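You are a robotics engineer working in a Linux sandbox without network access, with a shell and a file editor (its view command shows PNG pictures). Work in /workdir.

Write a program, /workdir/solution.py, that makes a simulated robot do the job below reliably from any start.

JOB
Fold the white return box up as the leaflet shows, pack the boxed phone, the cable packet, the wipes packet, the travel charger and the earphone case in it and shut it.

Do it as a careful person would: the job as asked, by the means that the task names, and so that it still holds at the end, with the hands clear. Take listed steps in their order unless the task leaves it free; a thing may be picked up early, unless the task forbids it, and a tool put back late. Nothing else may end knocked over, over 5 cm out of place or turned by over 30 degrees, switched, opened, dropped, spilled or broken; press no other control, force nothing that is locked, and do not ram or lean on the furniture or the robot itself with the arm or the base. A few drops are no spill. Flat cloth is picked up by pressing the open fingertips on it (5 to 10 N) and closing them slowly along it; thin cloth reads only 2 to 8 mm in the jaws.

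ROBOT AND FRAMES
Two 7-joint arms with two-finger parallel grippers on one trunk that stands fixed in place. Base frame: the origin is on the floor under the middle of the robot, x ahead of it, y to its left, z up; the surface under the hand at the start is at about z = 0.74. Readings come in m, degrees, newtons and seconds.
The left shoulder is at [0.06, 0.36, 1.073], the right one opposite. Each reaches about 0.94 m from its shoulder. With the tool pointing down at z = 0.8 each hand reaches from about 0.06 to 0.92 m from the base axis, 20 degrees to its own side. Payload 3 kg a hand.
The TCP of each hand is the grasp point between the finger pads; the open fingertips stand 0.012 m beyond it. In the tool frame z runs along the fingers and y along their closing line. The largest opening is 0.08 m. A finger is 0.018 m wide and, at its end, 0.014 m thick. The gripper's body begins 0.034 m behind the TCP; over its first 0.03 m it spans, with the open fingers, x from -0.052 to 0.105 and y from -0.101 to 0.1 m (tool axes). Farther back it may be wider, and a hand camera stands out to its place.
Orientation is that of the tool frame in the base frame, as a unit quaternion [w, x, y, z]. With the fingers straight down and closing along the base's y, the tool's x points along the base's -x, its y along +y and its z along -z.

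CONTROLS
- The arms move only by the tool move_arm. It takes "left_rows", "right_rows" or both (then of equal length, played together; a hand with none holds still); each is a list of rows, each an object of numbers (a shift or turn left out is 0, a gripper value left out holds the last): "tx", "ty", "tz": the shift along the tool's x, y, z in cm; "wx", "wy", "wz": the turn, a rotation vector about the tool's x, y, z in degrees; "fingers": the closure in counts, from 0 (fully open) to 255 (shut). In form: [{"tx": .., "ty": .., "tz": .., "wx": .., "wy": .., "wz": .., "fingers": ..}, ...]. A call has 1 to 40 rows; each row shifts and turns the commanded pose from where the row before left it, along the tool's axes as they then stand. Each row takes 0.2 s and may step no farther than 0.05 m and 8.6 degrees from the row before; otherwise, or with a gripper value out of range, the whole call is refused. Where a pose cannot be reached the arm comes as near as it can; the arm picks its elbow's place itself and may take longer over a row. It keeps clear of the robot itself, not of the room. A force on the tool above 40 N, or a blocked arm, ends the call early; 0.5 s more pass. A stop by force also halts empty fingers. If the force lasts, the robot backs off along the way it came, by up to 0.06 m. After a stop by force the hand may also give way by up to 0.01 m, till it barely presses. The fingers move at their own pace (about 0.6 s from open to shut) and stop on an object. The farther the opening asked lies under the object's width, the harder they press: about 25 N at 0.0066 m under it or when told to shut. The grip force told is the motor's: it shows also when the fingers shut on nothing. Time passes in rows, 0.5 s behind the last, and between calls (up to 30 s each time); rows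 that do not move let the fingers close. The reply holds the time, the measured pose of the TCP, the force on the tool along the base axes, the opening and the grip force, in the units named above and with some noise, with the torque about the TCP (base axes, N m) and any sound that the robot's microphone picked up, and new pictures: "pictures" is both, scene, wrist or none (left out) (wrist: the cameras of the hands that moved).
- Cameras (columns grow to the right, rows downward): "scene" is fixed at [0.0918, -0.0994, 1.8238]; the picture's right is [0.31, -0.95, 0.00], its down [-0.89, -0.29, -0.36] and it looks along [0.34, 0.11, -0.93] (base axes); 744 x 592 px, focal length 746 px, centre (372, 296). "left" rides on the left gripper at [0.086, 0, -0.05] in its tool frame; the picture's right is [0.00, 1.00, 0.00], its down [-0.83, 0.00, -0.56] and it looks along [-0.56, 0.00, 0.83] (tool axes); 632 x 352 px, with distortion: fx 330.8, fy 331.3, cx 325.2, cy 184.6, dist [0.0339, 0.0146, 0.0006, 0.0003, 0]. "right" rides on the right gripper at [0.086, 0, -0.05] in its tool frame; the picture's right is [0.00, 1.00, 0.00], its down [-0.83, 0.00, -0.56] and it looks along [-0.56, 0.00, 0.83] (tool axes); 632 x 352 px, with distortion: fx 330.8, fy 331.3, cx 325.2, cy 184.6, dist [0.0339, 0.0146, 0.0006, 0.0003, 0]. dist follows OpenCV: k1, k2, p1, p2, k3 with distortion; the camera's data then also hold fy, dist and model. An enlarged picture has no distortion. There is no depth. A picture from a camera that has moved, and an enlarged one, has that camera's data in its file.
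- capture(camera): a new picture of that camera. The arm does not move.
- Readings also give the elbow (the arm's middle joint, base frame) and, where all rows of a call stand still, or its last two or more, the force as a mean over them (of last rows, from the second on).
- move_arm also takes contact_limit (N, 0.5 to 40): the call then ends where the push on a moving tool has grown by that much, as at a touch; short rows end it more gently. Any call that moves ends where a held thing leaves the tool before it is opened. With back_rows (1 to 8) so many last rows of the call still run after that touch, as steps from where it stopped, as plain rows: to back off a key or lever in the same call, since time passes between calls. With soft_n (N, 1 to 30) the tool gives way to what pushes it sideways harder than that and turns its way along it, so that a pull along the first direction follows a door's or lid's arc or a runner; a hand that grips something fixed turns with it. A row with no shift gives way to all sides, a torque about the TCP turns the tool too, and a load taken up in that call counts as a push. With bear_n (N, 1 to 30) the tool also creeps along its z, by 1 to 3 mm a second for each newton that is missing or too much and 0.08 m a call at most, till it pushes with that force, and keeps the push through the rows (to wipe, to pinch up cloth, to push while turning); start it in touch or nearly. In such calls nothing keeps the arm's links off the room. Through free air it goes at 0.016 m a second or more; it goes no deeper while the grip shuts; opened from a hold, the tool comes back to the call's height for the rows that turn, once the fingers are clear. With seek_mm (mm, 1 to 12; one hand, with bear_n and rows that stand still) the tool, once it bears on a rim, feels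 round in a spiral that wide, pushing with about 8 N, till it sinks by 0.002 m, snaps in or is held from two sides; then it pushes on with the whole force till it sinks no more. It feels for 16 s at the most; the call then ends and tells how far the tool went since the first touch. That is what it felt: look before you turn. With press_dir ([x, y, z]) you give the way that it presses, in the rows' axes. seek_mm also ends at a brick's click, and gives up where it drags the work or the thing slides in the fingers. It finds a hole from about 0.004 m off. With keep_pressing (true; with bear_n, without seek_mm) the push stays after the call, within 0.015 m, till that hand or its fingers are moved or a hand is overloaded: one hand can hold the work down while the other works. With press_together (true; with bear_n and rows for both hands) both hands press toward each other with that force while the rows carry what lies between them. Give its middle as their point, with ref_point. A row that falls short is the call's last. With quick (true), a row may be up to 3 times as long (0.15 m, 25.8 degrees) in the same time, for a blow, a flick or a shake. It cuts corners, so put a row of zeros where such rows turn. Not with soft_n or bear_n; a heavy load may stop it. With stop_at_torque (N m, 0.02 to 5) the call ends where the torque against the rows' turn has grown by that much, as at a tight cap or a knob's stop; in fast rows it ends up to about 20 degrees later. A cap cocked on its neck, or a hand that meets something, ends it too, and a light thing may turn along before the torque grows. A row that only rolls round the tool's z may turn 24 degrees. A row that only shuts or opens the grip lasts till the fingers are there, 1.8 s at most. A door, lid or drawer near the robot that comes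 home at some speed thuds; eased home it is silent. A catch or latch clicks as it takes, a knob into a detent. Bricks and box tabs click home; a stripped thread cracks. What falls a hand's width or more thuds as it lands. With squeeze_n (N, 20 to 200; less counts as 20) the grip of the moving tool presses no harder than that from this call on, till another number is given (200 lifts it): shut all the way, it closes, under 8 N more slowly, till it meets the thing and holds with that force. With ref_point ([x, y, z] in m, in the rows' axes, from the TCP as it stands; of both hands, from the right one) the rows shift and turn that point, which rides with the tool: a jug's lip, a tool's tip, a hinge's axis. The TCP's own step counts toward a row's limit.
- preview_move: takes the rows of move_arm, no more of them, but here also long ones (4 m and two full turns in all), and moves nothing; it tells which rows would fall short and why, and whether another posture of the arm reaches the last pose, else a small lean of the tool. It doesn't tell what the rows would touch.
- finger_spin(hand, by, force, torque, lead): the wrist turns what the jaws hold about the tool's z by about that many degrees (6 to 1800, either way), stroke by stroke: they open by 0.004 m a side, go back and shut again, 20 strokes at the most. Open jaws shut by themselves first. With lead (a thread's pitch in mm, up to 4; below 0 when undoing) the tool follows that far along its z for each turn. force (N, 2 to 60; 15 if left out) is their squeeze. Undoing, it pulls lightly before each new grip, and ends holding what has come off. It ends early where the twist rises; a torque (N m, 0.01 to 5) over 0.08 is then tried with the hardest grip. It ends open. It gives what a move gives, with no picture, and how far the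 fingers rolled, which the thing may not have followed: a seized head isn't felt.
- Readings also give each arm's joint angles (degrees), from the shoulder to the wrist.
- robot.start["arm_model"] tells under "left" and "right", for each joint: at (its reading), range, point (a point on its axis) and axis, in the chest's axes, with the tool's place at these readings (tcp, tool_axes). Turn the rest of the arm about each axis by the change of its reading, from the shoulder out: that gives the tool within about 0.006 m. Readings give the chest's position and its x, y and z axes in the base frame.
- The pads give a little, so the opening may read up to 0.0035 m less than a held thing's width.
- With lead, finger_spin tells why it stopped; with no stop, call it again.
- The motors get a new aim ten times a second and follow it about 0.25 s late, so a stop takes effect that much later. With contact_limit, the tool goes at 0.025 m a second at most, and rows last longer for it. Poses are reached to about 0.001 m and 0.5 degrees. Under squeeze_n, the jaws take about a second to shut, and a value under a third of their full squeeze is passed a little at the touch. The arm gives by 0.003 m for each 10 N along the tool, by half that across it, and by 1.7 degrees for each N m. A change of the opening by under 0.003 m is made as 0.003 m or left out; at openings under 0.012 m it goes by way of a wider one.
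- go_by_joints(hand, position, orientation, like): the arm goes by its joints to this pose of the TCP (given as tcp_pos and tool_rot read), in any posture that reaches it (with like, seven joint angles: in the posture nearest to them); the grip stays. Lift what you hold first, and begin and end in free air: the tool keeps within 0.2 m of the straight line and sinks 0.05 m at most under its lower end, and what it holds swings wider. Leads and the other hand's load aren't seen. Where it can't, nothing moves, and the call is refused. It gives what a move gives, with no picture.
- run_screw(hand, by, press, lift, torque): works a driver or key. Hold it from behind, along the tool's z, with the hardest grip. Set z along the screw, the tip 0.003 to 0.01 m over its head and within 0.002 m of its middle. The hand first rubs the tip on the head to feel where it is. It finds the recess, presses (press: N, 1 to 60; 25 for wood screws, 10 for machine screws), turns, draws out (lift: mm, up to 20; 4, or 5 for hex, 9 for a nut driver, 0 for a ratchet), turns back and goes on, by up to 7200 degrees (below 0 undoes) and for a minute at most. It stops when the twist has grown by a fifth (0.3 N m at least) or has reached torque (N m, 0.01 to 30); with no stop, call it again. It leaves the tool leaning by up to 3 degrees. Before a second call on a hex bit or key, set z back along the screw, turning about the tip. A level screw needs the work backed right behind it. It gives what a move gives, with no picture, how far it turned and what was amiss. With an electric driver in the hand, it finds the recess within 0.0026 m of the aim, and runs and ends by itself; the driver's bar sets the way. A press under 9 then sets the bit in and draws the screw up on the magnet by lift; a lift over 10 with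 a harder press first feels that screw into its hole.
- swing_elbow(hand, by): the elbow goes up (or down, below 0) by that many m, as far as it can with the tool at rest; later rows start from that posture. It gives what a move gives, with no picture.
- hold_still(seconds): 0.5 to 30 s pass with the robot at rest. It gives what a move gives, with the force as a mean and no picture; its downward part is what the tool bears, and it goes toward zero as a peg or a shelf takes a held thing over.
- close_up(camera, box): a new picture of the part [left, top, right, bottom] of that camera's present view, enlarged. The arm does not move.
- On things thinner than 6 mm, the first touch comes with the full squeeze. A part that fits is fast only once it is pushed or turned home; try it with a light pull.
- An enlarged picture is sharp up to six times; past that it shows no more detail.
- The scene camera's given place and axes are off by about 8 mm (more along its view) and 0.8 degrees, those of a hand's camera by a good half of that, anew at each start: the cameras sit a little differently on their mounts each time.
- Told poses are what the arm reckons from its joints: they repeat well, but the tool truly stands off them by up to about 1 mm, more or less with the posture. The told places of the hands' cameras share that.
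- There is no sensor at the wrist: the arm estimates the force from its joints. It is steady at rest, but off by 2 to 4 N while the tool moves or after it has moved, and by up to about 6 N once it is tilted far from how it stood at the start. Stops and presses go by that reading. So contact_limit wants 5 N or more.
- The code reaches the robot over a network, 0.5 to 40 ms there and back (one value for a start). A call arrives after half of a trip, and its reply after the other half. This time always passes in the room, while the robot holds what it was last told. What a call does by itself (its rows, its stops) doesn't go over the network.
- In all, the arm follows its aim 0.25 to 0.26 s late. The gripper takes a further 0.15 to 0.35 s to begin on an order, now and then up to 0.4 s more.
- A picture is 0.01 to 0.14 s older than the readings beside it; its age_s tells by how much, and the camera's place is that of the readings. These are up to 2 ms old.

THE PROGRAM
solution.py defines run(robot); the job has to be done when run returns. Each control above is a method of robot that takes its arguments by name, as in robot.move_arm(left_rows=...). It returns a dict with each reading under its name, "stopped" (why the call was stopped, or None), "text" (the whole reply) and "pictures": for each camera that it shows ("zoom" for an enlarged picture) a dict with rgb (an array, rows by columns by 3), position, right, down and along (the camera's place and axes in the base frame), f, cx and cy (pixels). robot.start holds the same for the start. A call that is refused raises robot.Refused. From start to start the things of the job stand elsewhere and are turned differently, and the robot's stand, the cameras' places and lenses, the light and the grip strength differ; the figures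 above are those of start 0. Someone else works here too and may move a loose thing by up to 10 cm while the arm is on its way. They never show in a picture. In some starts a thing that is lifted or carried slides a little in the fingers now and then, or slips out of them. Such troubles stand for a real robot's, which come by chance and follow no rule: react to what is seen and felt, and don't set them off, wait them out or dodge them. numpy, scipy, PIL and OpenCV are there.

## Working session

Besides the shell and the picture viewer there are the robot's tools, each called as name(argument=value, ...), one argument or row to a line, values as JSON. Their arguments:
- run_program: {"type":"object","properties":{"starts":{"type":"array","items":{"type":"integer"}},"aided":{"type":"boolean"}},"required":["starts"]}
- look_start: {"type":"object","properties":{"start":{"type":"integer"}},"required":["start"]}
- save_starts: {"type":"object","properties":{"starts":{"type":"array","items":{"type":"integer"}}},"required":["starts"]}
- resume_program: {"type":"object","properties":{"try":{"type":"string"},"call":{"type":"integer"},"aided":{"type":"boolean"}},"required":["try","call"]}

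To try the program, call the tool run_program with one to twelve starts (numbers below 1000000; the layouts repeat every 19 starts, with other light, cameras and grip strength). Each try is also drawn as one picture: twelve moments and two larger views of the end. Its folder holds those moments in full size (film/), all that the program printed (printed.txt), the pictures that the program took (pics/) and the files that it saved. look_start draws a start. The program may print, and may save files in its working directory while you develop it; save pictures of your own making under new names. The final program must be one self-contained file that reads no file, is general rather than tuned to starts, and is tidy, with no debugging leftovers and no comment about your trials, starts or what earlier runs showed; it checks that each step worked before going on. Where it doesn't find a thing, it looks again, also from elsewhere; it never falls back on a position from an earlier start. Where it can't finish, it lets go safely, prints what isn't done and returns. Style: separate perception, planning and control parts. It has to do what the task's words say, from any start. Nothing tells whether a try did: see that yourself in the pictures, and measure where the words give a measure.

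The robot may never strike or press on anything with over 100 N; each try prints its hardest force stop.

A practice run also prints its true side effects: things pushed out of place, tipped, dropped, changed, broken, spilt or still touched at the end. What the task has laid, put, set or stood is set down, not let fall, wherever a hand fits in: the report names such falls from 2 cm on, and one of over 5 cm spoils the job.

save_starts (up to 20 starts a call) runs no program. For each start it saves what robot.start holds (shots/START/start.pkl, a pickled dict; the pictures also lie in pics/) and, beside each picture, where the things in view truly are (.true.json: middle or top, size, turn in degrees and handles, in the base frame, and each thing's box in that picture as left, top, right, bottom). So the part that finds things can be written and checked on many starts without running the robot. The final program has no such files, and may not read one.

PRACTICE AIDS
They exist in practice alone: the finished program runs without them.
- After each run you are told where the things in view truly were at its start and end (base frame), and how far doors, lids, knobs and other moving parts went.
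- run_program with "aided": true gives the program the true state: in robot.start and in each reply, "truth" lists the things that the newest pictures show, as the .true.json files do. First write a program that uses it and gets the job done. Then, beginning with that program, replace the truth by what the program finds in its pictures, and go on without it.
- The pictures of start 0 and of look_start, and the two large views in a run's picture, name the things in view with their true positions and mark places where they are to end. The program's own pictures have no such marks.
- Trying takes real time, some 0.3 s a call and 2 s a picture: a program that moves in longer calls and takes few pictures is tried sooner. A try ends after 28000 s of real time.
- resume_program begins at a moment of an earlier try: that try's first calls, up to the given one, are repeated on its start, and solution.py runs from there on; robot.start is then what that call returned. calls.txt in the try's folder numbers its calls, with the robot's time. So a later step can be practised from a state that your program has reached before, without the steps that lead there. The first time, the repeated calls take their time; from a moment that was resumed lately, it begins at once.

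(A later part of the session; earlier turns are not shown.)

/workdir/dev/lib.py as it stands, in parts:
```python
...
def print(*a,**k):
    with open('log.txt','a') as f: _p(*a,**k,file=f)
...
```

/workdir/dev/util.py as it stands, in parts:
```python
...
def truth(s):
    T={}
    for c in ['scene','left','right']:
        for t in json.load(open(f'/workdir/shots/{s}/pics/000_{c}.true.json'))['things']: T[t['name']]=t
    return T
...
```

```bash
cd /workdir; cat dev/lib.py
```

```text
import numpy as np, cv2, time
from scipy.spatial.transform import Rotation as Rot
np.set_printoptions(precision=4,suppress=True,linewidth=200)
_p=print
def print(*a,**k):
    with open('log.txt','a') as f: _p(*a,**k,file=f)
def rv(v): return Rot.from_rotvec(np.radians(np.asarray(v,float))).as_matrix()
def Rx(a): return rv([a,0,0])
def Ry(a): return rv([0,a,0])
def Rz(a): return rv([0,0,a])
def quat(q): return Rot.from_quat([q[1],q[2],q[3],q[0]]).as_matrix()
def toquat(R):
    q=Rot.from_matrix(R).as_quat(); return [float(q[3]),float(q[0]),float(q[1]),float(q[2])]
def logR(R): return np.degrees(Rot.from_matrix(R).as_rotvec())
DOWN=np.diag([-1.,1,-1])
def V(*a): return np.array(a,float)
def unit(v): v=np.asarray(v,float); return v/np.linalg.norm(v)
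def axes(z,x):
    z=unit(z); x=np.asarray(x,float); x=unit(x-z*(x@z)); return np.column_stack([x,np.cross(z,x),z])
def counts(w): return int(round(255*(1-np.clip(w,0,0.08)/0.08)))
def split(h,R):
    z=R[:,2]; ax=np.cross(z,[0,0,-1]); n=np.linalg.norm(ax)
    U=R if n<1e-9 else rv(ax/n*np.degrees(np.arctan2(n,-z[2])))@R
    a=np.degrees(np.arctan2(U[1,0],U[0,0])); lo=80 if h=='right' else -80
    a=(a-lo)%360+lo
    return a,Rz(-a)@R
JP=np.array([[.06,-.36,1.073],[.06,-.36,1.073],[.06,-.36,1.389],[.1425,-.36,1.389],[.06,-.36,1.773],[.06,-.36,1.773],[-.028,-.36,1.88]])
JA=np.array([[0,0,1],[0,1,0],[0,0,1],[0,1,0],[0,0,1],[0,1,0],[0,0,1.]])
TCP0=np.array([-.028,-.36,1.98])
LO=np.array([-164,-99,-164,6,-164,-33,-209.]); HI=np.array([164,99,164,174,164,179,119.])
MIR=np.diag([1.,-1,1])
def rot(a,t):
    K=np.array([[0,-a[2],a[1]],[a[2],0,-a[0]],[-a[1],a[0],0]]); return np.eye(3)+np.sin(t)*K+(1-np.cos(t))*K@K
def chain(q):
    R=np.eye(3); t=np.zeros(3); out=[]
    for p,a,x in zip(JP,JA,np.radians(q)):
        Q=rot(a,x); t=R@(p-Q@p)+t; R=R@Q; out.append((R,t))
    return out
def fk(h,q):
    R,t=chain(q)[-1]; p=R@TCP0+t
    return (p,R) if h=='right' else (MIR@p,MIR@R@MIR)
def swivel(q):
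    C=chain(q); s=JP[0]; e=C[2][0]@JP[3]+C[2][1]; w=C[4][0]@JP[4]+C[4][1]
    u=(w-s)/np.linalg.norm(w-s); up=np.array([0,0,1.])-u*u[2]; up/=np.linalg.norm(up)
    return np.degrees(np.arctan2((e-s)@np.cross(u,up),(e-s)@up))
def elbow(h,q):
    C=chain(q); e=C[2][0]@JP[3]+C[2][1]; return e if h=='right' else MIR@e
def ik(h,p,R,sw,q0=None):
    if h=='left': p=MIR@p; R=MIR@R@MIR
    if q0 is None:
        az=np.degrees(np.arctan2(p[1]+.36,p[0]-.06)); a=np.degrees(np.arctan2(-R[1,0],-R[0,0]))
        q0=[az-10,35,15,115,0,30,(az-a+225)%360-225]
    q=np.array(q0,float)
    for it in range(60):
        C=chain(q); Rn,t=C[-1]; pn=Rn@TCP0+t; s0=swivel(q)
        e=np.concatenate([p-pn,.3*Rot.from_matrix(R@Rn.T).as_rotvec(),[.2*np.radians(sw-s0)]])
        if np.abs(e).max()<2e-5: return q
        J=np.zeros((7,7))
        for i,(Ri,ti) in enumerate(C):
            a=Ri@JA[i]; J[:3,i]=np.cross(a,pn-Ri@JP[i]-ti); J[3:6,i]=.3*a
            if i<4: d=q.copy(); d[i]+=.01; J[6,i]=.2*(swivel(d)-s0)/.01
        d=J.T@np.linalg.solve(J@J.T+1e-4*np.eye(7),e); q+=np.degrees(d)*min(1,.4/np.abs(d).max())
    return None
# capsules: (link index, a, b, r) in the zero posture of the right arm
def Z(x,y,z): return np.array([.06+x,-.36+y,1.073+z])
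CAPS=[('upper',2,Z(0,0,.09),Z(0,0,.25),.06),('elbow',3,Z(.0825,-.06,.316),Z(.0825,.06,.316),.06),('fore',4,Z(0,0,.39),Z(0,0,.49),.06),
 ('bar',4,Z(0,.08,.50),Z(0,.08,.66),.035),('l6',5,Z(0,-.01,.70),Z(0,.07,.70),.052),('l67',5,Z(0,0,.70),Z(-.088,0,.70),.05),('l7',5,Z(-.088,0,.655),Z(-.088,0,.775),.046),
 ('body',6,Z(-.088,-.08,.835),Z(-.088,.08,.835),.031),('body2',6,Z(-.088,-.085,.856),Z(-.088,.085,.856),.018),('cam',6,Z(-.088,0,.84),Z(0,0,.844),.02),('blk',6,Z(-.088,0,.843),Z(-.12,0,.843),.021)]
def caps(h,q):
    C=chain(q); M=np.eye(3) if h=='right' else MIR
    return [(n,M@(C[i][0]@a+C[i][1]),M@(C[i][0]@b+C[i][1]),r) for n,i,a,b,r in CAPS]
def segd(a,b,c,d):
    u=b-a;v=d-c;w=a-c;A=u@u;B=u@v;C=v@v;D=u@w;E=v@w;n=A*C-B*B
    s=np.clip((B*E-C*D)/n,0,1) if n>1e-12 else 0; t=np.clip((B*s+E)/C,0,1); s=np.clip((B*t-D)/A,0,1)
    return np.linalg.norm(w+s*u-t*v)
def gap(ql,qr,skip=()):
    return min((segd(a,b,c,d)-r-s,n,m) for n,a,b,r in caps('left',ql) for m,c,d,s in caps('right',qr) if not(n in skip and m in skip))
def margin(q): return min((q-LO).min(),(HI-q).min())
KEYS={8:.4061,27:.6581,46:.4056,65:.4076,84:.4998,103:.6239}
def variant(robot):
    x=robot.start['left_tcp_pos'][0]
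    return list(KEYS).index(min(KEYS,key=lambda k:abs(KEYS[k]-x)))
class Bot:
    def __init__(s,robot):
        s.r=robot; s.last=robot.start; s.cmd={}; s.n=0; s.T={}
        for h in('left','right'): s.sync(h)
        s.note(robot.start)
    def note(s,r):
        if 'left_tcp_pos' in r: s.last=r
        for t in r.get('truth') or []: s.T[t['name'].replace('white return box ','')]=t
    def meas(s,h): return V(*s.last[h+'_tcp_pos']),quat(s.last[h+'_tool_rot'])
    def force(s,h): return V(*s.last[h+'_ft_force'])
    def sync(s,h): s.cmd[h]=s.meas(h)
    def plan(s,h,wps,step,turn):
        p,R=s.cmd[h]; out=[]
        for w in wps:
            p1=p if w[0] is None else np.asarray(w[0],float); R1=R if w[1] is None else w[1]
            f=w[2] if len(w)>2 else None
            h0,T0=split(h,R); h1,T1=split(h,R1); d=logR(T0.T@T1)
            n=max(1,int(np.ceil(max(np.linalg.norm(p1-p)/step,np.hypot(np.linalg.norm(d),h1-h0)/turn)-1e-6)))
            for k in range(1,n+1): out.append((p+(p1-p)*k/n,Rz(h0+(h1-h0)*k/n)@T0@rv(d*k/n),f))
            p,R=p1,R1
        return out
    def go(s,left=None,right=None,step=0.04,turn=8,say=None,**kw):
        P={h:s.plan(h,w,step,turn) for h,w in(('left',left),('right',right)) if w}
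        n=max(len(v) for v in P.values())
        for v in P.values(): v+= [v[-1]]*(n-len(v))
        pics=kw.pop('pictures',None)
        for a in range(0,n,40):
            args={}
            for h,v in P.items():
                p,R=s.cmd[h]; rows=[]
                for p1,R1,f in v[a:a+40]:
                    t=R.T@(p1-p)*100; w=logR(R.T@R1)
                    row=dict(zip(('tx','ty','tz','wx','wy','wz'),map(float,(*t,*w))))
                    if f is not None: row['fingers']=counts(f)
                    rows.append(row); p,R=p1,R1
                s.cmd[h]=(p,R); args[h+'_rows']=rows
            if pics and a+40>=n: args['pictures']=pics
            q0={h:list(s.q(h)) for h in P}
            r=s.r.move_arm(**args,**kw); s.note(r); s.n+=1
            import json
            with open('joints.txt','a') as f:
                for h in P: _p(json.dumps([h,q0[h],list(s.q(h)),args[h+'_rows']]),file=f)
            extra=[l for l in r['text'].split('\n') if not l.startswith(('t:','left_','right_','chest','left joints','right joints','stops so far'))]
            with open('trace.txt','a') as f:
                s.trace(f,P,kw,extra)
            if extra and 'as much as was asked' not in extra[0]: print(f"[{s.n}] t={r['t']}",*[e[:170] for e in extra])
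            short=any('out of reach' in e for e in extra)
            if r['stopped'] or short:
                for h in P: s.sync(h)
                if short or 'passed its limit' in r['text']: raise RuntimeError('move failed')
                break
        return r
    def q(s,h): return V(*s.last[h+'_joint angles'])
    def trace(s,f,P,kw,extra):
        r=s.last; L=lambda v,n=0:' '.join('%.*f'%(n,x) for x in v); o=[]
        for h in('left','right'):
            p,R=s.meas(h); o.append('%s%s p %s e %s F %s w%.0f sw%.0f m%.0f'%(h[0],'*' if h in P else ' ',L(p*1000),L((p-s.cmd[h][0])*1000,1),L(s.force(h)),r[h+'_gripper_width']*1000,swivel(s.q(h)),margin(s.q(h))))
        g=gap(s.q('left'),s.q('right'))
        _p(s.n,'%.1f'%r['t'],' | '.join(o),'| gap %.0f %s/%s'%(g[0]*1000,g[1],g[2]),kw or '',*[e[:40] if 'as much' in e else e for e in extra],file=f)
    def posture(s,h,sw,pose=None):
        p,R=pose or s.cmd[h]; q=ik(h,p,R,sw)
        if q is None or margin(q)<3: print('no posture',h,p,q); return
        r=s.r.go_by_joints(hand=h,position=[float(x) for x in p],orientation=toquat(R),like=[float(x) for x in q]); s.note(r); s.n+=1; s.cmd[h]=(p,R)
        with open('trace.txt','a') as f: s.trace(f,[h],'joints %d'%sw,[l for l in r['text'].split('\n') if not l.startswith(('t:','left_','right_','chest','left joints','right joints','stops so far'))])
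    def shot(s,cam='scene',box=None):
        r=s.r.capture(camera=cam) if box is None else s.r.close_up(camera=cam,box=[int(b) for b in box]); s.note(r); s.n+=1
        return r['pictures'][cam if box is None else 'zoom']
    def zoom(s,P,half,cam='scene'):
        uv=project(s.r.start['pictures'].get('scene') if 'scene' in s.r.start.get('pictures',{}) else s.scene(),P)
        return s.shot(cam,[max(0,uv[0]-half),max(0,uv[1]-half*0.8),min(743,uv[0]+half),min(591,uv[1]+half*0.8)])
    def scene(s):
        if not hasattr(s,'_sc'): s._sc=s.shot('scene')
        return s._sc
    def angles(s,say=''):
        A={k.replace('left','l').replace('right','r').replace(' wall','').replace('front ear','fe').replace('back ear','be').replace('lid ',''):t['now'] for k,t in s.T.items() if 'now' in t}
        if 'white return box' in s.T: t=s.T['white return box']; A.update(X=t['centre'][0]*1000,Y=t['centre'][1]*1000,Z=t['centre'][2]*1000,yaw=t['yaw'],tilt=t['tilt'])
        old=s.__dict__.setdefault('old',{}); ch={k:round(v,1) for k,v in A.items() if abs(v-old.get(k,0))>1.1}; old.update(ch)
        print(' ',say,ch)
def project(p,P):
    P=np.asarray(P,float); d=P-np.array(p['position'])
    z=d@np.array(p['along']); x=d@np.array(p['right'])/z; y=d@np.array(p['down'])/z
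    if p.get('dist') is not None:
        k1,k2,p1,p2,k3=p['dist']; r2=x*x+y*y; g=1+k1*r2+k2*r2*r2+k3*r2**3
        x,y=x*g+2*p1*x*y+p2*(r2+2*x*x),y*g+p1*(r2+2*y*y)+2*p2*x*y
    return np.stack([p['cx']+p['f']*x,p['cy']+p.get('fy',p['f'])*y],-1)
PIV={'inner wall':(0,-.141),'wall top':(0,-.1345),'front wall':(0,-.0815),'back wall':(0,.0815),'lid':(0,.1345),'lid flap':(0,.288),
 'left side':(-.1015,0),'right side':(.1015,0),'left lid wing':(-.097,.2115),'right lid wing':(.097,.2115),
 'left back ear':(-.1287,.078),'right back ear':(.1287,.078),'left front ear':(-.1287,-.078),'right front ear':(.1287,-.078)}
def flatpose(T):
    A=[(0,0)];B=[T['white return box']['centre'][:2]]
    for k,v in PIV.items():
        if k in T and (k in('front wall','back wall','left side','right side') or (T[k]['pivot'][2]<.743 and 'ear' not in k and T.get('back wall',{}).get('now',0)<3)): A.append(v); B.append(T[k]['pivot'][:2])
    A=np.array(A);B=np.array(B);a=A-A.mean(0);b=B-B.mean(0)
    th=np.arctan2((a[:,0]*b[:,1]-a[:,1]*b[:,0]).sum(),(a*b).sum()); R=Rz(np.degrees(th) if len(A)>2 else T['white return box']['yaw'])
    c=np.append(B.mean(0)-R[:2,:2]@A.mean(0),0.74)
    return c,R
```

```bash
cd /workdir; cat dev/steps.py
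```

```text
UP=V(0,0,1); TIP=.0124
X=V(1,0,0); Y=V(0,1,0)
def cs(a): a=np.radians(a); return np.cos(a),np.sin(a)
def tool(cam,lean=None,deg=0):
    R=axes([0,0,-1],cam)
    return R if lean is None else rv(np.cross(UP,unit(lean))*deg)@R
class Job:
    def __init__(s,robot):
        s.b=Bot(robot); s.r=robot; s.locate()
        s.F,s.L=('left','right') if s.B[1,1]<0 else ('right','left'); s.far=1 if s.B[0,0]>0 else -1
    def locate(s,cams=('scene',)):
        s.b.T={}
        for c in cams: s.b.shot(c)
        s.c,s.B=flatpose(s.b.T)
    def world(s,w): return (None if w[0] is None else s.c+s.B@w[0],None if w[1] is None else s.B@w[1],*w[2:])
    def at(s,h): p,R=s.b.cmd[h]; return s.B.T@(p-s.c),s.B.T@R
    def meas(s,h): p,R=s.b.meas(h); return s.B.T@(p-s.c),s.B.T@R
    def go(s,h,wps,h2=None,wps2=None,**k):
        a={h:[s.world(w) for w in wps]}
        if h2: a[h2]=[s.world(w) for w in wps2]
        return s.b.go(**a,**k)
    def look(s,say,h=None,cam=None):
        s.b.shot(cam or h or 'scene')
        if h: print(say,'t',s.b.last['t'],'p',np.round(s.meas(h)[0]*1000,1),'F',np.round(s.B.T@s.b.force(h),1),end='')
        else: print(say,end='')
        s.b.angles()
    def rise(s,h,z=.14):
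        p,R=s.at(h); return (V(p[0],p[1],max(z,p[2])),None)
    def swing(s,h,poses,want=55):
        """go by joints to poses[0] with the widest elbow that suits all poses"""
        W=[s.world(p) for p in poses]
        for sw in range(want,-21,-5):
            qs=[ik(h,p,R,sw) for p,R in W]
            if all(q is not None and margin(q)>12 and min(min(a[1],b[1])-r for n,a,b,r in caps(h,q))>-.555 for q in qs): break
        else: print('no swivel'); sw=10
        s.b.posture(h,sw,W[0])
    def hold(s,h,xy,R,N=27,w=.08,z=.003):
        C=np.array([R@V(a,b,TIP) for a in(-.009,.009) for b in(-w/2-.0135,w/2+.0135)]); c=C[C[:,2]<C[:,2].min()+1e-4].mean(0)
        p=V(xy[0],xy[1],z)-c
        s.go(h,[(V(p[0],p[1],max(s.at(h)[0][2],z+.04)),R,w),(p+UP*.02,R)]); s.go(h,[(p+UP*.005,R),(p+UP*.001,R)])
        f0=s.B.T@s.b.force(h); q=p-UP*.006
        s.go(h,[(q,R)],step=.0035); f=s.B.T@s.b.force(h)-f0
        q=q-UP*np.clip((N-f[2])/max(f[2],8)*.006,-.003,.007)+V(f[0],f[1],0)/4000; s.go(h,[(q,R)],step=.003)
        print('  hold',np.round(f,1),np.round(s.B.T@s.b.force(h)-f0,1),np.round((q-p)*1000,1))
    def up(s,h,z):
        p,R=s.meas(h); s.go(h,[(p+UP*.002,None),(V(p[0],p[1],z),None)])
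    def wait(s,t): s.b.note(s.r.hold_still(seconds=t))
    def padpose(s,hinge,out,cam,d,z,lam=2.5,w=.08):
        R=tool(cam,out,lam); return hinge+out*d+UP*z-R[:,2]*TIP-rv(np.cross(UP,out)*lam)@out*w/2,R
    def lift(s,h,hinge,out,r,cam,top=52,leave=True,stay=1,lam1=12,N=18):
        pose=lambda d,z,lam=2.5:s.padpose(hinge,out,cam,d,z,lam)
        def pad():
            p,R=s.meas(h); q=p+R[:,2]*TIP+R[:,1]*np.sign(R[:,1]@out)*.04; return (q-hinge)@out,q[2]
        s.go(h,[(*pose(r+.007,max(.05,s.at(h)[0][2]-TIP)),.08),pose(r+.007,.02)])
        s.go(h,[pose(r+.007,z) for z in(.008,.003,0,-.0015)]); z0=pad()[1]; f0=s.B.T@s.b.force(h)@out
        d=-.0025; s.go(h,[pose(r+d,z0-k) for d,k in((.003,.001),(.001,.0015),(-.001,.002),(d,.0025))])
        for i in range(4):
            e=pad()[0]; f=s.B.T@s.b.force(h)@out-f0; pre=e-r-d
            print('  z0 %.1f edge %.1f z %.1f f0 %.1f f %.1f pre %.1f'%(z0*1000,(e-r)*1000,pad()[1]*1000,f0,f,pre*1000))
            k=np.clip(f/max(pre,.0005),1800,7000); more=(N-f)/k
            if f>.6*N: break
            d-=min(more,.003); s.go(h,[pose(r+d,z0-.0025)])
        pre=np.clip(pre+more,.002,.011); e=np.clip(e,r-.005,r+.004)
        def arc(t,k,low,lam=2.5):
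            c,n=cs(t); return pose(e-r+(r-k)*c,z0+(r-k)*n-low,lam)
        T=[np.degrees(z/r) for z in(0,.004,.008,.013,.018)]; T+=list(np.linspace(T[-1],top,6)[1:])
        s.go(h,[arc(t,pre*np.clip((55-t)/35,0,1),.0025+.004*min(t/45,1),2.5+lam1*np.clip((t-15)/45,0,1)) for t in T]+[(None,None)]*int(stay*5)); s.look('  top',h)
        s.go(h,[arc(t,-k,.006,2.5) for t,k in((top-12,0),(top/2,.003),(top/3,.007))]+([pose(r+.007,r*.5+.03,0)] if leave else [])); s.look('  rel',h)
    def over(s,h,hinge,out,r,cam,t0,t1,stay=5):
        def arc(t):
            c,n=cs(t); rho=r-.011
            return s.padpose(hinge,out,cam,*((r*c+.0015,r*n-.0095) if t<=90 else (rho*c+.0015*n,.0015+rho*n-.0015*c)),0)
        a=arc(t0); s.go(h,[(V(*a[0][:2],max(s.at(h)[0][2],r+.03))+out*.006,a[1],.08),(a[0]+out*.006,None)])
        s.go(h,[arc(t) for t in np.linspace(t0,t1,12)]); s.wait(stay); s.look('  over',h)
        s.go(h,[arc(t) for t in np.linspace(t1,60,5)]+[(arc(60)[0]+UP*.04,None)]); s.look('  rel',h)
    def ear(s,h,sx,sy,e1=153,stay=5,z=.020,xh=.1025):
        R=tool(Y*sy); w=.054
        def corner(e,rho):
            c,n=cs(e); return V(xh,.078)+rho*V(-n,c)+.0015*V(c,n)
        def at(e,rho=.044):
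            k=corner(e,rho); lam=11*np.clip((100-e)/40,0,1); Q=tool(Y*sy,X*sx,lam); c,n=cs(lam)
            return V(sx*(k[0]+.0135*(1-np.clip((e-80)/20,0,1))),sy*(k[1]+.009),z)+V(sx*c,0,-n)*w/2-Q[:,2]*TIP,Q
        k=corner(e1,.044); out=xh+.001; end=V(sx*(k[0]+out)/2,sy*(k[1]+.009),z+TIP)
        a,Q=at(-15,.036); a=a+X*sx*.012
        s.go(h,[(V(*a[:2],.085),Q,w),(a,Q)])
        s.go(h,[at(e,.036+.008*np.clip(e/60,0,1)) for e in np.linspace(-5,115,11)]+[(end,R)],step=.01)
        s.go(h,[(None,None,out-k[0])]); s.wait(stay); s.look('  ear',h)
        s.go(h,[(None,None,w)])
        s.go(h,[at(e) for e in np.linspace(115,70,4)]+[(at(70)[0]+UP*.06,R)]); s.look('  rel',h)
    def resumed(s,h):
        p,R=s.at(h); s.go(h,[(p+UP*.03,None)]); s.b.sync(h)
    def sides(s):
        F,L=s.F,s.L
        s.swing(F,[(V(-s.far*.1,-.14,.14),tool(-Y))])
        s.swing(L,[(V(0,.04,.1),tool(Y,Y,25)),(V(0,0,.02),tool(Y,Y,25))])
        s.hold(L,(0,0),tool(Y,Y,25))
        for k in (-s.far,s.far):
            print('SIDE',k); s.go(F,[(V(k*.12,-.1,.09),tool(-Y))])
            s.lift(F,V(k*.1015,-.065,0),k*X,.053,-Y); s.go(F,[(s.at(F)[0]-Y*.035,None)])
        s.up(L,.04); s.locate()
        s.hold(L,(0,.165),tool(Y,Y,15))
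        for k in (s.far,-s.far):
            print('OVER',k); s.over(F,V(k*.1015,.02,0),k*X,.053,-Y,30,132)
        for k in (-s.far,s.far):
            print('EAR',k); s.ear(F,k,-1)
        s.look('end')
    def finger(s,y,z,w,cam): return V(0,y-w/2,z+TIP),tool(cam),w
    def front(s):
        F,L=s.F,s.L; near=-s.far*X
        s.up(L,.04); s.go(F,[(V(0,-.17,.12),tool(near))]); s.locate()
        s.hold(L,(0,.04),tool(Y,Y,25))
        H=V(0,-.138,0); r=.055
        print('FRONT'); s.lift(F,H,-Y,r,near,leave=False)
        def arc(t,w=.08):
            c,n=cs(t); return (*s.padpose(H,-Y,near,r*c+.0015,max(r*n-.017,.002),2.5,w),w)
        s.go(F,[s.padpose(H,-Y,near,r+.006,.002)]+[arc(t) for t in np.linspace(10,85,8)]); s.look('  stand',F)
        s.go(F,[arc(85,w) for w in (.07,.06,.05,.04,.03,.02)]+[(V(0,-.139,.036+TIP),tool(near),.012)])
        s.go(F,[(None,None,0)],squeeze_n=30); s.look('  pinch',F); print(s.b.last[F+'_gripper_width'],s.b.last[F+'_finger_force'])
        def carry(t):
            c,n=cs(t); return V(0,-.0815-.053*c-.0045*cs(t)[0],.053*n+.036+.002*n+TIP),tool(near)
        s.go(F,[carry(t) for t in np.linspace(0,45,6)]); s.look('  45',F)
        s.go(F,[carry(t) for t in np.linspace(45,88,6)]); s.look('  88',F)
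        s.wait(3); s.go(F,[carry(75),carry(60),(None,None,.05)]); s.up(F,.15); s.look('  free',F)
        s.up(L,.04); s.hold(L,(0,.165),tool(Y,Y,15))
    def roll(s):
        F=s.F; near=-s.far*X; f=lambda y,z,w:s.finger(y,z,w,near)
        def raised(t):
            c,n=cs(t); return -.0815-.1115*c-.0015*n-.0155,max(.0015+.1115*n-.016,.014)
        def rolled(t,phi,h2=10):
            c,n=cs(t); y=-.0815-.053*cs(phi)[0]-.0065*cs(phi+h2)[0]-.0015*c; z=.0015+.053*cs(phi)[1]+.0065*cs(phi+h2)[1]+.0015*n
            if t<=90: rho=.036+.007*t/90; return y+rho*n-.0135,z+rho*c
            rho=.0295+.0115*min((t-90)/50,1); return y+rho*n,z+rho*c
        def look(say):
            s.b.T={}; s.b.shot('scene'); s.look(say,F)
        y,z=raised(35); s.go(F,[f(y-.006,.13,0),f(y-.006,z,0)])
        s.go(F,[f(*raised(t),0) for t in np.linspace(35,75,5)])
        s.go(F,[f(*rolled(t,phi),w) for t,phi,w in((15,72,.02),(30,80,.044),(45,85,.044),(60,87,.044))]); look('  60')
        s.go(F,[f(*rolled(t,88,15),.044) for t in (70,80,90)]); look('  90')
        s.go(F,[f(*rolled(t,88,h),.044) for t,h in ((100,20),(110,25),(120,30))]); look('  120')
        s.go(F,[f(*rolled(t,phi,h),w) for t,phi,h,w in ((130,88,40,.04),(140,88,50,.034))]); look('  140')
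        s.go(F,[f(*rolled(t,phi,h),w) for t,phi,h,w in ((150,88,60,.028),(165,89,70,.02))]); look('  165')
        s.go(F,[f(-.0783,.016,0)]+[(None,None)]*4,squeeze_n=35); s.look('  pinch',F); print(s.b.last[F+'_gripper_width'],s.b.last[F+'_finger_force'])
        s.go(F,[(None,None,.04)]); s.look('  open',F)
        s.up(F,.12); s.look('  up',F); s.look('end')
    def overside(s,h,hinge,out,r,t0,t1,stay=5,w=.04):
        R=tool(out)
        def arc(t):
            c,n=cs(t); rho=r-.011
            d,z=(r*c+.0015,r*n-.0095) if t<=90 else (rho*c+.0015*n,.0015+rho*n-.0015*c)
            return hinge+out*(d+.009)+UP*(max(z,.004)+TIP),R
        a=arc(t0); s.go(h,[(V(*a[0][:2],max(s.at(h)[0][2],r+.03))+out*.008,a[1],w),(a[0]+out*.008,None)])
        s.go(h,[arc(t) for t in np.linspace(t0,t1,12)]); s.wait(stay); s.look('  over',h)
        s.go(h,[arc(t) for t in np.linspace(t1,60,5)]+[(arc(60)[0]+UP*.04,None)]); s.look('  rel',h)
    def backears(s):
        F,L=s.F,s.L
        for k in (-s.far,s.far):
            print('BACK EAR',k); s.ear(L,k,1)
    def lidparts(s):
        F,L=s.F,s.L; near=-s.far*X
        s.swing(L,[(V(0,.29,.14),tool(Y)),(V(.12,.25,.03),tool(Y)),(V(-.12,.25,.03),tool(Y)),(V(0,.34,.03),tool(Y))])
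        s.up(F,.12); s.locate()
        s.go(F,[(V(0,.0,.14),tool(-Y,-Y,25),.08)]); s.swing(F,[(V(0,.10,.14),tool(-Y,-Y,25)),(V(0,.14,.02),tool(-Y,-Y,25))])
        s.hold(F,(0,.139),tool(-Y,-Y,25))
        for k in (-s.far,s.far):
            print('WING',k); s.go(L,[(V(k*.11,.24,.09),tool(Y))])
            s.lift(L,V(k*.097,.206,0),k*X,.0455,Y); s.go(L,[(s.at(L)[0]+Y*.03,None)])
            s.over(L,V(k*.097,.235,0),k*X,.0455,Y,25,152)
        print('FLAP'); s.go(L,[(V(0,.3,.12),None),(V(0,.3,.12),tool(near))])
        s.lift(L,V(0,.288,0),Y,.045,near); s.go(L,[(V(0,.32,.1),None),(V(0,.34,.1),tool(Y))])
        s.overside(L,V(0,.288,0),Y,.045,25,156)
        s.up(F,.05); s.go(F,[(V(0,.05,.13),None)]); s.look('end')
    def tipat(s,y,z,R,x=0):
        """pose with the fingertips' edge that faces the box at (y, z)"""
        return V(x,y,z)-R@V(-.009,0,TIP),R
    def raiselid(s,top=75):
        F,L=s.F,s.L; near=-s.far*X; H=V(0,.0815,.0015)
        def arc(t):
            k=np.clip(t-20,0,50); c,n=cs(90-t+k)
            return H+Rx(t)@V(0,.2065+.036*c,.036*n),Rx(k)@tool(near)
        s.swing(L,[(V(0,.288,.11),tool(near)),arc(0),arc(30),arc(top),(V(0,.33,.06),tool(Y,Y,12))])
        s.hold(F,(0,-.080),tool(-Y,-Y,20),25,z=.056)
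        s.go(L,[(V(0,.296,.07),None,.06),(V(0,.296,.0375),None)]); s.go(L,[(None,None,.03),(*arc(0),.015),(None,None,0)],squeeze_n=30); s.wait(.5); print(s.b.last[L+'_gripper_width'])
        s.go(L,[arc(t) for t in np.linspace(0,top,12)]); s.wait(4); s.look('  top',L,'scene')
        s.go(L,[arc(t) for t in np.linspace(top,25,6)]); s.go(L,[(None,None,.05)]); p,R=s.at(L); s.go(L,[(p-R[:,2]*.04+UP*.03,None)]); s.look('  rel',L,'scene')
        s.go(L,[(V(0,.34,.2),tool(Y,Y,12),.06),(V(0,.34,.09),None)])
    def standlid(s,top=90):
        L=s.L; r=.208; H=.0815
        def arc(t):
            c,n=cs(t); lam=25-13*np.clip((t-30)/40,0,1); R=tool(Y,Y,lam); u=.02
            return s.tipat(H+r*c+.0015*n-u*cs(lam)[1],r*n-u*cs(lam)[0],R)
        R=tool(Y,Y,25)
        s.go(L,[s.tipat(.33,.08,R),s.tipat(.305,.028,R),s.tipat(.285,.028,R)]+[arc(t) for t in np.linspace(14,top,14)]); s.look('  top',L,'scene')
    def edge(s,y,z,th,off):
        """pose (camera near, tilted th toward +y) with the tip line's point `off` behind the middle at (y, z)"""
        R=tool(-s.far*X,Y,th); c,n=cs(th); return V(0,y-off*c,z+off*n)-R[:,2]*TIP,R,.08
    def onlid(s,b,f,rho):
        c,n=cs(b); e,m=cs(b+f); return .0815+.053*c+rho*e+.0015*m,.0015+.053*n+rho*m-.0015*e
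    def crease(s):
        L=s.L; R=tool(Y,Y,12); down=lambda b,f,rho=.115:s.tipat(*s.onlid(b,f,rho),R)
        s.standlid()
        s.go(L,[down(90,f,.132) for f in np.linspace(5,45,7)]); s.wait(3); s.look('  45',L,'scene')
        s.go(L,[down(b,f,.132) for b,f in((90,35),(90,25),(75,22),(60,22),(45,20),(30,20))]); s.look('  rel',L,'scene')
    def caliper(s,f):
        th=97-f; c,n=cs(f); rho=(.08*cs(th)[0]-.002+.0015*c)/n
        return s.edge(*s.onlid(90,f,rho),th,-.04)
    def shut(s):
        F,L=s.F,s.L
        A=lambda b,f,rho,th:s.edge(*s.onlid(b,f,rho),th,-.0535)
        a=A(30,20,.135,35); s.go(L,[(s.at(L)[0]+V(0,.02,.09),None),(V(0,a[0][1],.25),tool(-s.far*X,Y,15)),(a[0]+V(0,.01,.04),a[1],.08),a])
        s.go(L,[A(b,20+(b-30)/6,.135,35) for b in np.linspace(30,90,8)]+[A(90,36,.12,36),A(90,41,.10,40),A(90,45,.085,45)]); s.look('  45',L,'scene')
        p=s.meas(F)[0]; s.go(F,[(p+UP*.003,None),(p+V(0,-.03,.008),None),(V(0,-.14,.11),None,.06)])
        s.go(L,[(s.caliper(50)[0]+Y*.004,s.caliper(50)[1]),s.caliper(56)],step=.01); s.look('  56',L,'scene')
        s.tuck()
    def tuck(s):
        F,L=s.F,s.L; H=.0815; Q=tool(-Y,-Y,35)
        def face(f,phi,r=.032):
            c,n=cs(f); a,b=cs(f+phi); return s.tipat(H-.1535*n-r*b+.0015*a,.0545+.1535*c+r*a+.0015*b,Q)
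        s.go(F,[(face(56,55)[0]+V(0,-.02,.012),Q),face(56,55)])
        for path in ([(56,60),(56,70),(56,80),(56,90),(56,98),(56,105)],[(58,107),(60,108),(63,108),(66,108)],[(69,108),(72,107),(75,106)]):
            s.go(F,[face(f,phi,.032-.005*np.clip((f-60)/15,0,1)) for f,phi in path],L,[s.caliper(f) for f,phi in path]); s.look('  %d'%path[-1][0],L,'scene')
        s.go(F,[(s.at(F)[0]+V(0,-.004,0),None),(s.at(F)[0]+V(0,-.04,.01),None)],L,[s.caliper(77),s.caliper(79)]); s.look('  79',L,'scene')
        for f in (85,90,93): s.go(L,[s.caliper(f)],step=.004); s.look('  %d'%f,L,'scene')
        s.wait(5); s.go(L,[(s.at(L)[0]+V(0,.003,.005),None)]); s.up(L,.15); s.look('  up',L,'scene'); s.wait(20); s.look('end')
```

```bash
cd /workdir; cat dev/util.py dev/sh.py dev/mk.sh dev/last.sh dev/dry.py; ls runs | tail -12; ls runs/049_start5 runs/049_start5/pics | head -60; cat runs/049_start5/calls.txt | head -40; sed -n '/^def run/,$p' solution.py
```

```text
import json,pickle,numpy as np,cv2
from PIL import Image
def load(path):
    p=json.load(open(path.replace('.png','.json'))); p['rgb']=np.array(Image.open(path).convert('RGB')); return p
def project(p,P):
    P=np.asarray(P,float); d=P-np.array(p['position'])
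    z=d@np.array(p['along']); x=d@np.array(p['right'])/z; y=d@np.array(p['down'])/z
    if p.get('dist') is not None:
        k1,k2,p1,p2,k3=p['dist']; r2=x*x+y*y; g=1+k1*r2+k2*r2*r2+k3*r2**3
        x,y=x*g+2*p1*x*y+p2*(r2+2*x*x),y*g+p1*(r2+2*y*y)+2*p2*x*y
    return np.stack([p['cx']+p['f']*x,p['cy']+p.get('fy',p['f'])*y],-1)
def topview(p,z=0.74,xr=(0.15,1.15),yr=(-0.85,0.65),res=0.002):
    xs=np.arange(xr[1],xr[0],-res); ys=np.arange(yr[1],yr[0],-res)
    X,Y=np.meshgrid(xs,ys,indexing='ij')
    uv=project(p,np.stack([X,Y,np.full_like(X,z)],-1)).astype(np.float32)
    return cv2.remap(p['rgb'],uv[...,0]-0.5,uv[...,1]-0.5,cv2.INTER_LINEAR)
def truth(s):
    T={}
    for c in ['scene','left','right']:
        for t in json.load(open(f'/workdir/shots/{s}/pics/000_{c}.true.json'))['things']: T[t['name']]=t
    return T
def sheet(ims,cols,path):
    h=max(i.shape[0] for i in ims); w=max(i.shape[1] for i in ims); rows=-(-len(ims)//cols)
    W=np.zeros((rows*h,cols*w,3),np.uint8)
    for k,i in enumerate(ims): W[(k//cols)*h:(k//cols)*h+i.shape[0],(k%cols)*w:(k%cols)*w+i.shape[1]]=i
    Image.fromarray(W).save(path)
#!/usr/bin/env python3
# contact sheet: sh.py RUN [cols] [scale] [pattern...]
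import sys,glob,os; sys.path.insert(0,'/workdir/dev')
from util import *
run=sys.argv[1]
d=sorted(glob.glob(f'/workdir/runs/{run}*'))[-1] if run!='last' else sorted(glob.glob('/workdir/runs/*'),key=os.path.getmtime)[-1]
cols=int(sys.argv[2]) if len(sys.argv)>2 else 3; sc=float(sys.argv[3]) if len(sys.argv)>3 else 1
pats=sys.argv[4:] or ['*']
fs=sorted(set(f for p in pats for f in glob.glob(f'{d}/pics/{p}.png')))
if pats==['*']: fs=[f for f in fs if not os.path.basename(f).startswith('000')]
ims=[]
for f in fs:
    im=np.array(Image.open(f).convert('RGB')); im=cv2.resize(im,None,fx=sc,fy=sc,interpolation=cv2.INTER_AREA)
    cv2.putText(im,os.path.basename(f)[:-4],(3,14),0,0.5,(255,255,0),1); ims.append(im)
sheet(ims,cols,'/workdir/pics/s.png'); print(d,len(ims))
#!/bin/bash
cat /workdir/dev/lib.py /workdir/dev/steps.py - > /workdir/solution.py
python3 -m py_compile /workdir/solution.py
#!/bin/bash
# last.sh [n] : logs of the newest run
n=$(ls runs | sort | tail -1 | cut -d_ -f1)
for d in runs/${n}_*; do echo "== $d"; sed "s/'//g" $d/log.txt 2>/dev/null | cut -c1-${1:-250}; tail -5 $d/printed.txt | cut -c1-300; done
#!/usr/bin/env python3
"""kinematic dry run of solution.py: dry.py START [trace file to take the last poses from]"""
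import sys,os,pickle,json,runpy,numpy as np
sys.path.insert(0,'/workdir/dev')
from kin import *
from util import truth
st=int(sys.argv[1]); S=pickle.load(open(f'/workdir/shots/{st}/start.pkl','rb')); T=list(truth(st).values())
quat=lambda q:Rot.from_quat([q[1],q[2],q[3],q[0]]).as_matrix()
class Fake:
    class Refused(Exception): pass
    def __init__(s):
        s.q={h:np.array(S[h+'_joint angles']) for h in('left','right')}; s.cmd={h:fk(h,s.q[h]) for h in s.q}; s.w={h:.08 for h in s.q}; s.t=0; s.n=0
        if len(sys.argv)>2:
            l=[x for x in open(sys.argv[2]).read().split('\n') if x][-1]; Q=json.loads(l)
            s.q={h:np.array(Q[h]) for h in s.q}; s.cmd={h:fk(h,s.q[h]) for h in s.q}
        s.start=s.reply(); s.start['pictures']=S['pictures']; s.start['arm_model']=S['arm_model']
    def reply(s):
        r={'t':s.t,'stopped':None,'text':'','truth':T,'pictures':{k:S['pictures']['scene'] for k in('scene','left','right','zoom')}}
        for h in s.q:
            p,R=s.cmd[h]; q=Rot.from_matrix(R).as_quat(); p=p.copy(); p[2]=max(p[2],.754)
            r.update({h+'_tcp_pos':p,h+'_tool_rot':[q[3],*q[:3]],h+'_ft_force':[0,0,3000*(p[2]-s.cmd[h][0][2])],h+'_ft_torque':[0,0,0],h+'_gripper_width':s.w[h],h+'_finger_force':0,h+'_joint angles':s.q[h]})
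        return r
    def check(s,bad):
        g=gap(s.q['left'],s.q['right']); big=gap(s.q['left'],s.q['right'],('body','body2','cam','blk'))
        if g[0]<.01: bad['gap']=min(bad.get('gap',(1,)),(round(g[0],3),)+g[1:])
        if big[0]<.025: bad['arm']=min(bad.get('arm',(1,)),(round(big[0],3),)+big[1:])
        for h in s.q:
            if margin(s.q[h])<8: bad[h+' limit']=s.q[h].round()
        y=min(min(a[1],b[1])-r for n,a,b,r in caps('right',s.q['right']))
        if y<-.575: bad['wall']=round(y,3)
    def move_arm(s,left_rows=None,right_rows=None,**k):
        s.n+=1; bad={}; rows={h:v for h,v in(('left',left_rows),('right',right_rows)) if v}
        for i in range(max(map(len,rows.values()))):
            for h,v in rows.items():
                r=v[i]; p,R=s.cmd[h]; g=lambda *k:np.array([r.get(x,0) for x in k])
                s.cmd[h]=(p+R@g('tx','ty','tz')/100,R@Rot.from_rotvec(np.radians(g('wx','wy','wz'))).as_matrix())
                if 'fingers' in r: s.w[h]=.08*(1-r['fingers']/255)
                q=ik(h,*s.cmd[h],swivel(s.q[h]),s.q[h])
                if q is None: bad[h+' no ik']=s.cmd[h][0].round(3)
                else: s.q[h]=q
            s.check(bad); s.t+=.2
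        s.t+=.5
        if bad: s.say(bad)
        return s.reply()
    def say(s,bad):
        import traceback; print(s.n,'>'.join(f'{f.name}:{f.lineno}' for f in traceback.extract_stack() if 'solution' in f.filename and f.name not in('go','run')),bad)
    def go_by_joints(s,hand,position,orientation,like):
        s.n+=1; bad={}; q0=s.q[hand]
        for f in np.linspace(0,1,12): s.q[hand]=q0+(np.array(like)-q0)*f; s.check(bad)
        s.cmd[hand]=(np.array(position),quat(orientation)); s.t+=3
        if bad: s.say(bad)
        return s.reply()
    def capture(s,**k): s.n+=1; return s.reply()
    def close_up(s,**k): s.n+=1; return s.reply()
    def hold_still(s,seconds): s.n+=1; s.t+=seconds; return s.reply()
os.makedirs('/tmp/dry',exist_ok=True); os.chdir('/tmp/dry'); f=Fake()
for x in('log.txt','trace.txt'):
    if os.path.exists(x): os.remove(x)
runpy.run_path('/workdir/solution.py')['run'](f); print('dry end t=%.0f calls=%d'%(f.t,f.n))
041_start8
042_start8
043_start8
044_start8
045_start8
046_start8
047_start8
048_start8
049_start16
049_start23
049_start5
049_start67
runs/049_start5:
calls.txt
film
film.png
joints.txt
log.txt
pics
printed.txt
solution.py
trace.txt
truth.json

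runs/049_start5/pics:
000_left.json
000_left.png
000_right.json
000_right.png
000_scene.json
000_scene.png
001_scene.json
001_scene.png
003_left.json
003_left.png
004_right.json
004_right.png
005_scene.json
005_scene.png
007_left.json
007_left.png
008_right.json
008_right.png
010_right.json
010_right.png
013_right.json
013_right.png
015_right.json
015_right.png
018_right.json
018_right.png
020_right.json
020_right.png
023_right.json
023_right.png
027_left.json
027_left.png
029_left.json
029_left.png
031_left.json
031_left.png
034_left.json
034_left.png
036_left.json
036_left.png
039_left.json
039_left.png
041_scene.json
041_scene.png
042_right.json
042_right.png
049_right.json
1 0.1 s capture
2 2.0 s move_arm
3 2.0 s capture
4 2.0 s capture
5 2.0 s capture
6 3.5 s move_arm
7 3.5 s capture
8 3.5 s capture
9 6.9 s move_arm
10 6.9 s capture
11 8.0 s move_arm
12 8.1 s capture
13 11.0 s move_arm
14 11.0 s capture
15 14.1 s move_arm
16 14.1 s capture
17 17.0 s move_arm
18 17.0 s capture
19 19.9 s move_arm
20 19.9 s capture
21 23.4 s move_arm
22 25.7 s move_arm
23 25.7 s capture
24 26.8 s move_arm
25 26.8 s capture
26 29.8 s move_arm
27 29.8 s capture
28 32.7 s move_arm
29 32.7 s capture
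30 35.6 s move_arm
31 35.7 s capture
32 38.6 s move_arm
33 38.6 s capture
34 40.9 s move_arm
35 41.0 s capture
36 41.0 s capture
37 44.6 s move_arm
38 45.7 s move_arm
39 46.8 s move_arm
40 48.1 s move_arm
def run(robot):
    s=Job(robot); F,L=s.F,s.L; near=-s.far*X; b=s.b
    sg={'left':1,'right':-1}; W=lambda t:tool(-X,X,t)
    b.go(**{h:[(V(.36,.25*sg[h],1.2),W(10),.08)] for h in sg}); [b.shot(h) for h in sg]; b.shot('scene')
    b.go(**{h:[(V(.45,.33*sg[h],1.15),W(0),.08)] for h in sg}); [b.shot(h) for h in sg]
    s.c,s.B=flatpose(b.T); json.dump({'c':list(s.c),'B':s.B.tolist(),'T':b.T},open('truth.json','w'))
    try:
      for h,y,o in((F,-.1,-Y),(L,.2,Y)):
        for p,R in((V(0,y,.2),tool(o)),(V(0,y,.12)+o*.05,tool(o)),(V(0,y,.16)+near*.1,tool(near)),(V(0,y,.2),tool(o)),(V(0,y,.2)-near*.0,tool(-near)),(V(0,y,.2),tool(o))):
            s.go(h,[(p,R)]); b.shot(h)
        b.go(**{h:[(V(.45,.33*sg[h],1.1),W(0),.08)]})
      h=F
      for tilt,N in((0,8),(15,8),(15,4)):
        s.locate(('scene','right')); R=tool(-Y,-Y,tilt); s.go(h,[(V(0,0,.08),R)])
        C=np.array([R@V(a,k,TIP) for a in(-.009,.009) for k in(-.05,.05)]); p=V(0,0,.003)-C[C[:,2]<C[:,2].min()+1e-4].mean(0)
        s.go(h,[(p+UP*.01,R),(p+UP*.003,R)]); f0=b.force(h); s.go(h,[(p-UP*N/2700,R)],step=.002); print('press',b.force(h)-f0); b.angles()
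        s.go(h,[(p-UP*N/2700+near*.02,R)],step=.005); print('drag',b.force(h)-f0); s.up(h,.12); s.look('dragged',h)
    except RuntimeError: s.look('failed')
```

View /workdir/start0/pics/000_scene.png

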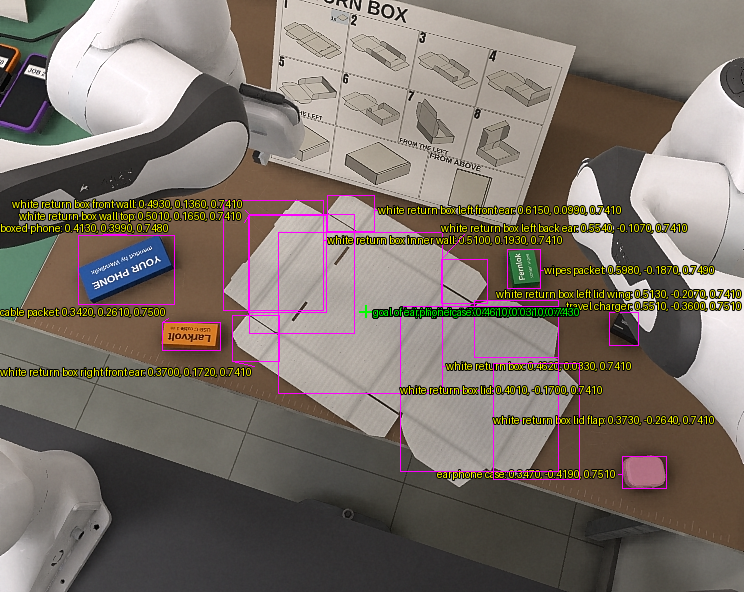

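```bash
cd /workdir; python3 dev/sh.py 049_start23 3 0.8 003* 004* 005* 007* 008* 010* 013* 015* 020* 027* 031* 036*; python3 - <<'E'
import sys; sys.path.insert(0,'dev')
from util import *
for s in range(19):
    T=truth(s); o=[]
    for k in ['white return box','boxed phone','cable packet','wipes packet','travel charger','earphone case']:
        t=T.get(k); o.append('%s(%4.0f %4.0f %4.0f)'%(k[0],t['centre'][0]*1000,t['centre'][1]*1000,t['yaw']) if t else k[0]+' ?')
    print(s,*o)
print(list(T)); print(T['boxed phone']); print(T['white return box']); print(T['white return box lid'])
E
```

```text
/workdir/runs/049_start23 12
0 w( 462   33  163) b( 413  399  134) c( 342  261  105) w( 598 -187   23) t( 551 -360 -103) e( 347 -419  111)
1 w( 534 -162 -173) b( 616  263  107) c( 659  112 -147) w( 782 -472   80) t( 514 -587   74) e( 856 -411   65)
2 w( 573   -7    4) b( 816  343  -33) c( 505  399   13) w( 612 -268  -14) t( 509 -461  161) e( 779 -360 -122)
3 w( 659   28 -175) b( 470  340   66) c( 443  120  137) w( 667 -501   50) t( 496 -298 -125) e( 484 -466  -98)
4 w( 526   -9 -171) b( 472  268  -12) c( 668  226  157) w( 788 -262  125) t( 615 -471  108) e( 416 -361  107)
5 w( 607  -47   20) b( 537  422  122) c( 886  354 -106) w( 795 -247   48) t( 667 -439 -106) e( 670 -363 -140)
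6 w( 575  -14 -168) b( 653  319 -126) c ? w( 649 -449   53) t( 478 -405  -48) e( 782 -454  167)
7 w( 617  -97  163) b( 515  273  -48) c( 710  261  173) w( 556 -524   81) t( 454 -460   85) e( 453 -599 -152)
8 w( 502  -14  177) b( 452  429  -30) c( 370  250 -161) w( 507 -411 -101) t( 595 -471  -32) e( 358 -402  -89)
9 w( 499  -12 -157) b( 463  325  149) c( 720  129  174) w( 488 -516  110) t( 364 -340   20) e( 656 -532  131)
10 w( 554    2  167) b( 466  348  -63) c( 722  277  -42) w( 713 -371  -65) t( 760 -106   34) e( 553 -421   22)
11 w( 616  -77 -176) b( 530  256  130) c( 654  288 -129) w( 818 -409  137) t( 734 -466    2) e( 632 -500  -98)
12 w( 515 -162  159) b( 388  224  -41) c( 629  165  -21) w ? t( 718 -523 -114) e( 663 -368 -171)
13 w( 556  -44  166) b( 477  338 -108) c( 643  203 -168) w( 748 -413 -164) t( 643 -407   39) e( 490 -513 -164)
14 w( 550  -51  170) b( 409  349    2) c( 583  284 -122) w( 390 -413  -21) t( 553 -462  -19) e ?
15 w( 502  -52  148) b( 416  318   82) c( 710  284  135) w( 570 -401  -27) t( 729 -284   16) e( 411 -441  -91)
16 w( 658  -26  167) b( 445  119   94) c( 620  255  154) w( 641 -467 -170) t( 514 -437   24) e( 461 -335   76)
17 w( 542    0 -176) b( 682  251    8) c( 617  430   65) w( 829 -428   16) t( 550 -402  107) e( 468 -418 -103)
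18 w( 611  -36  168) b( 649  280 -143) c( 853  173 -115) w( 746 -388  170) t( 847 -157  -59) e( 581 -445   91)
['white return box', 'boxed phone', 'white return box inside', 'cable packet', 'wipes packet', 'travel charger', 'earphone case', 'white return box right front ear', 'white return box wall top', 'white return box inner wall', 'white return box front wall', 'white return box right side', 'white return box right lid wing', 'white return box lid', 'white return box lid flap', 'white return box back wall']
{'name': 'boxed phone', 'centre': [0.649, 0.28, 0.748], 'size': [0.132, 0.058, 0.017], 'yaw': -143.0, 'tilt': 0, 'foot_top_z': [0.74, 0.757]}
{'name': 'white return box', 'centre': [0.611, -0.036, 0.741], 'size': [0.203, 0.163, 0.003], 'yaw': 168.0, 'tilt': 0, 'foot_top_z': [0.74, 0.743], 'box': [394, 43, 625, 233]}
{'name': 'white return box lid', 'centre': [0.566, -0.243, 0.741], 'moves': 'turns', 'axis': [-0.98, 0.21, 0.0], 'pivot': [0.582, -0.168, 0.741], 'now': -0.0, 'shut_open': [90.0, 0.0], 'box': [231, -1, 410, 203]}
```

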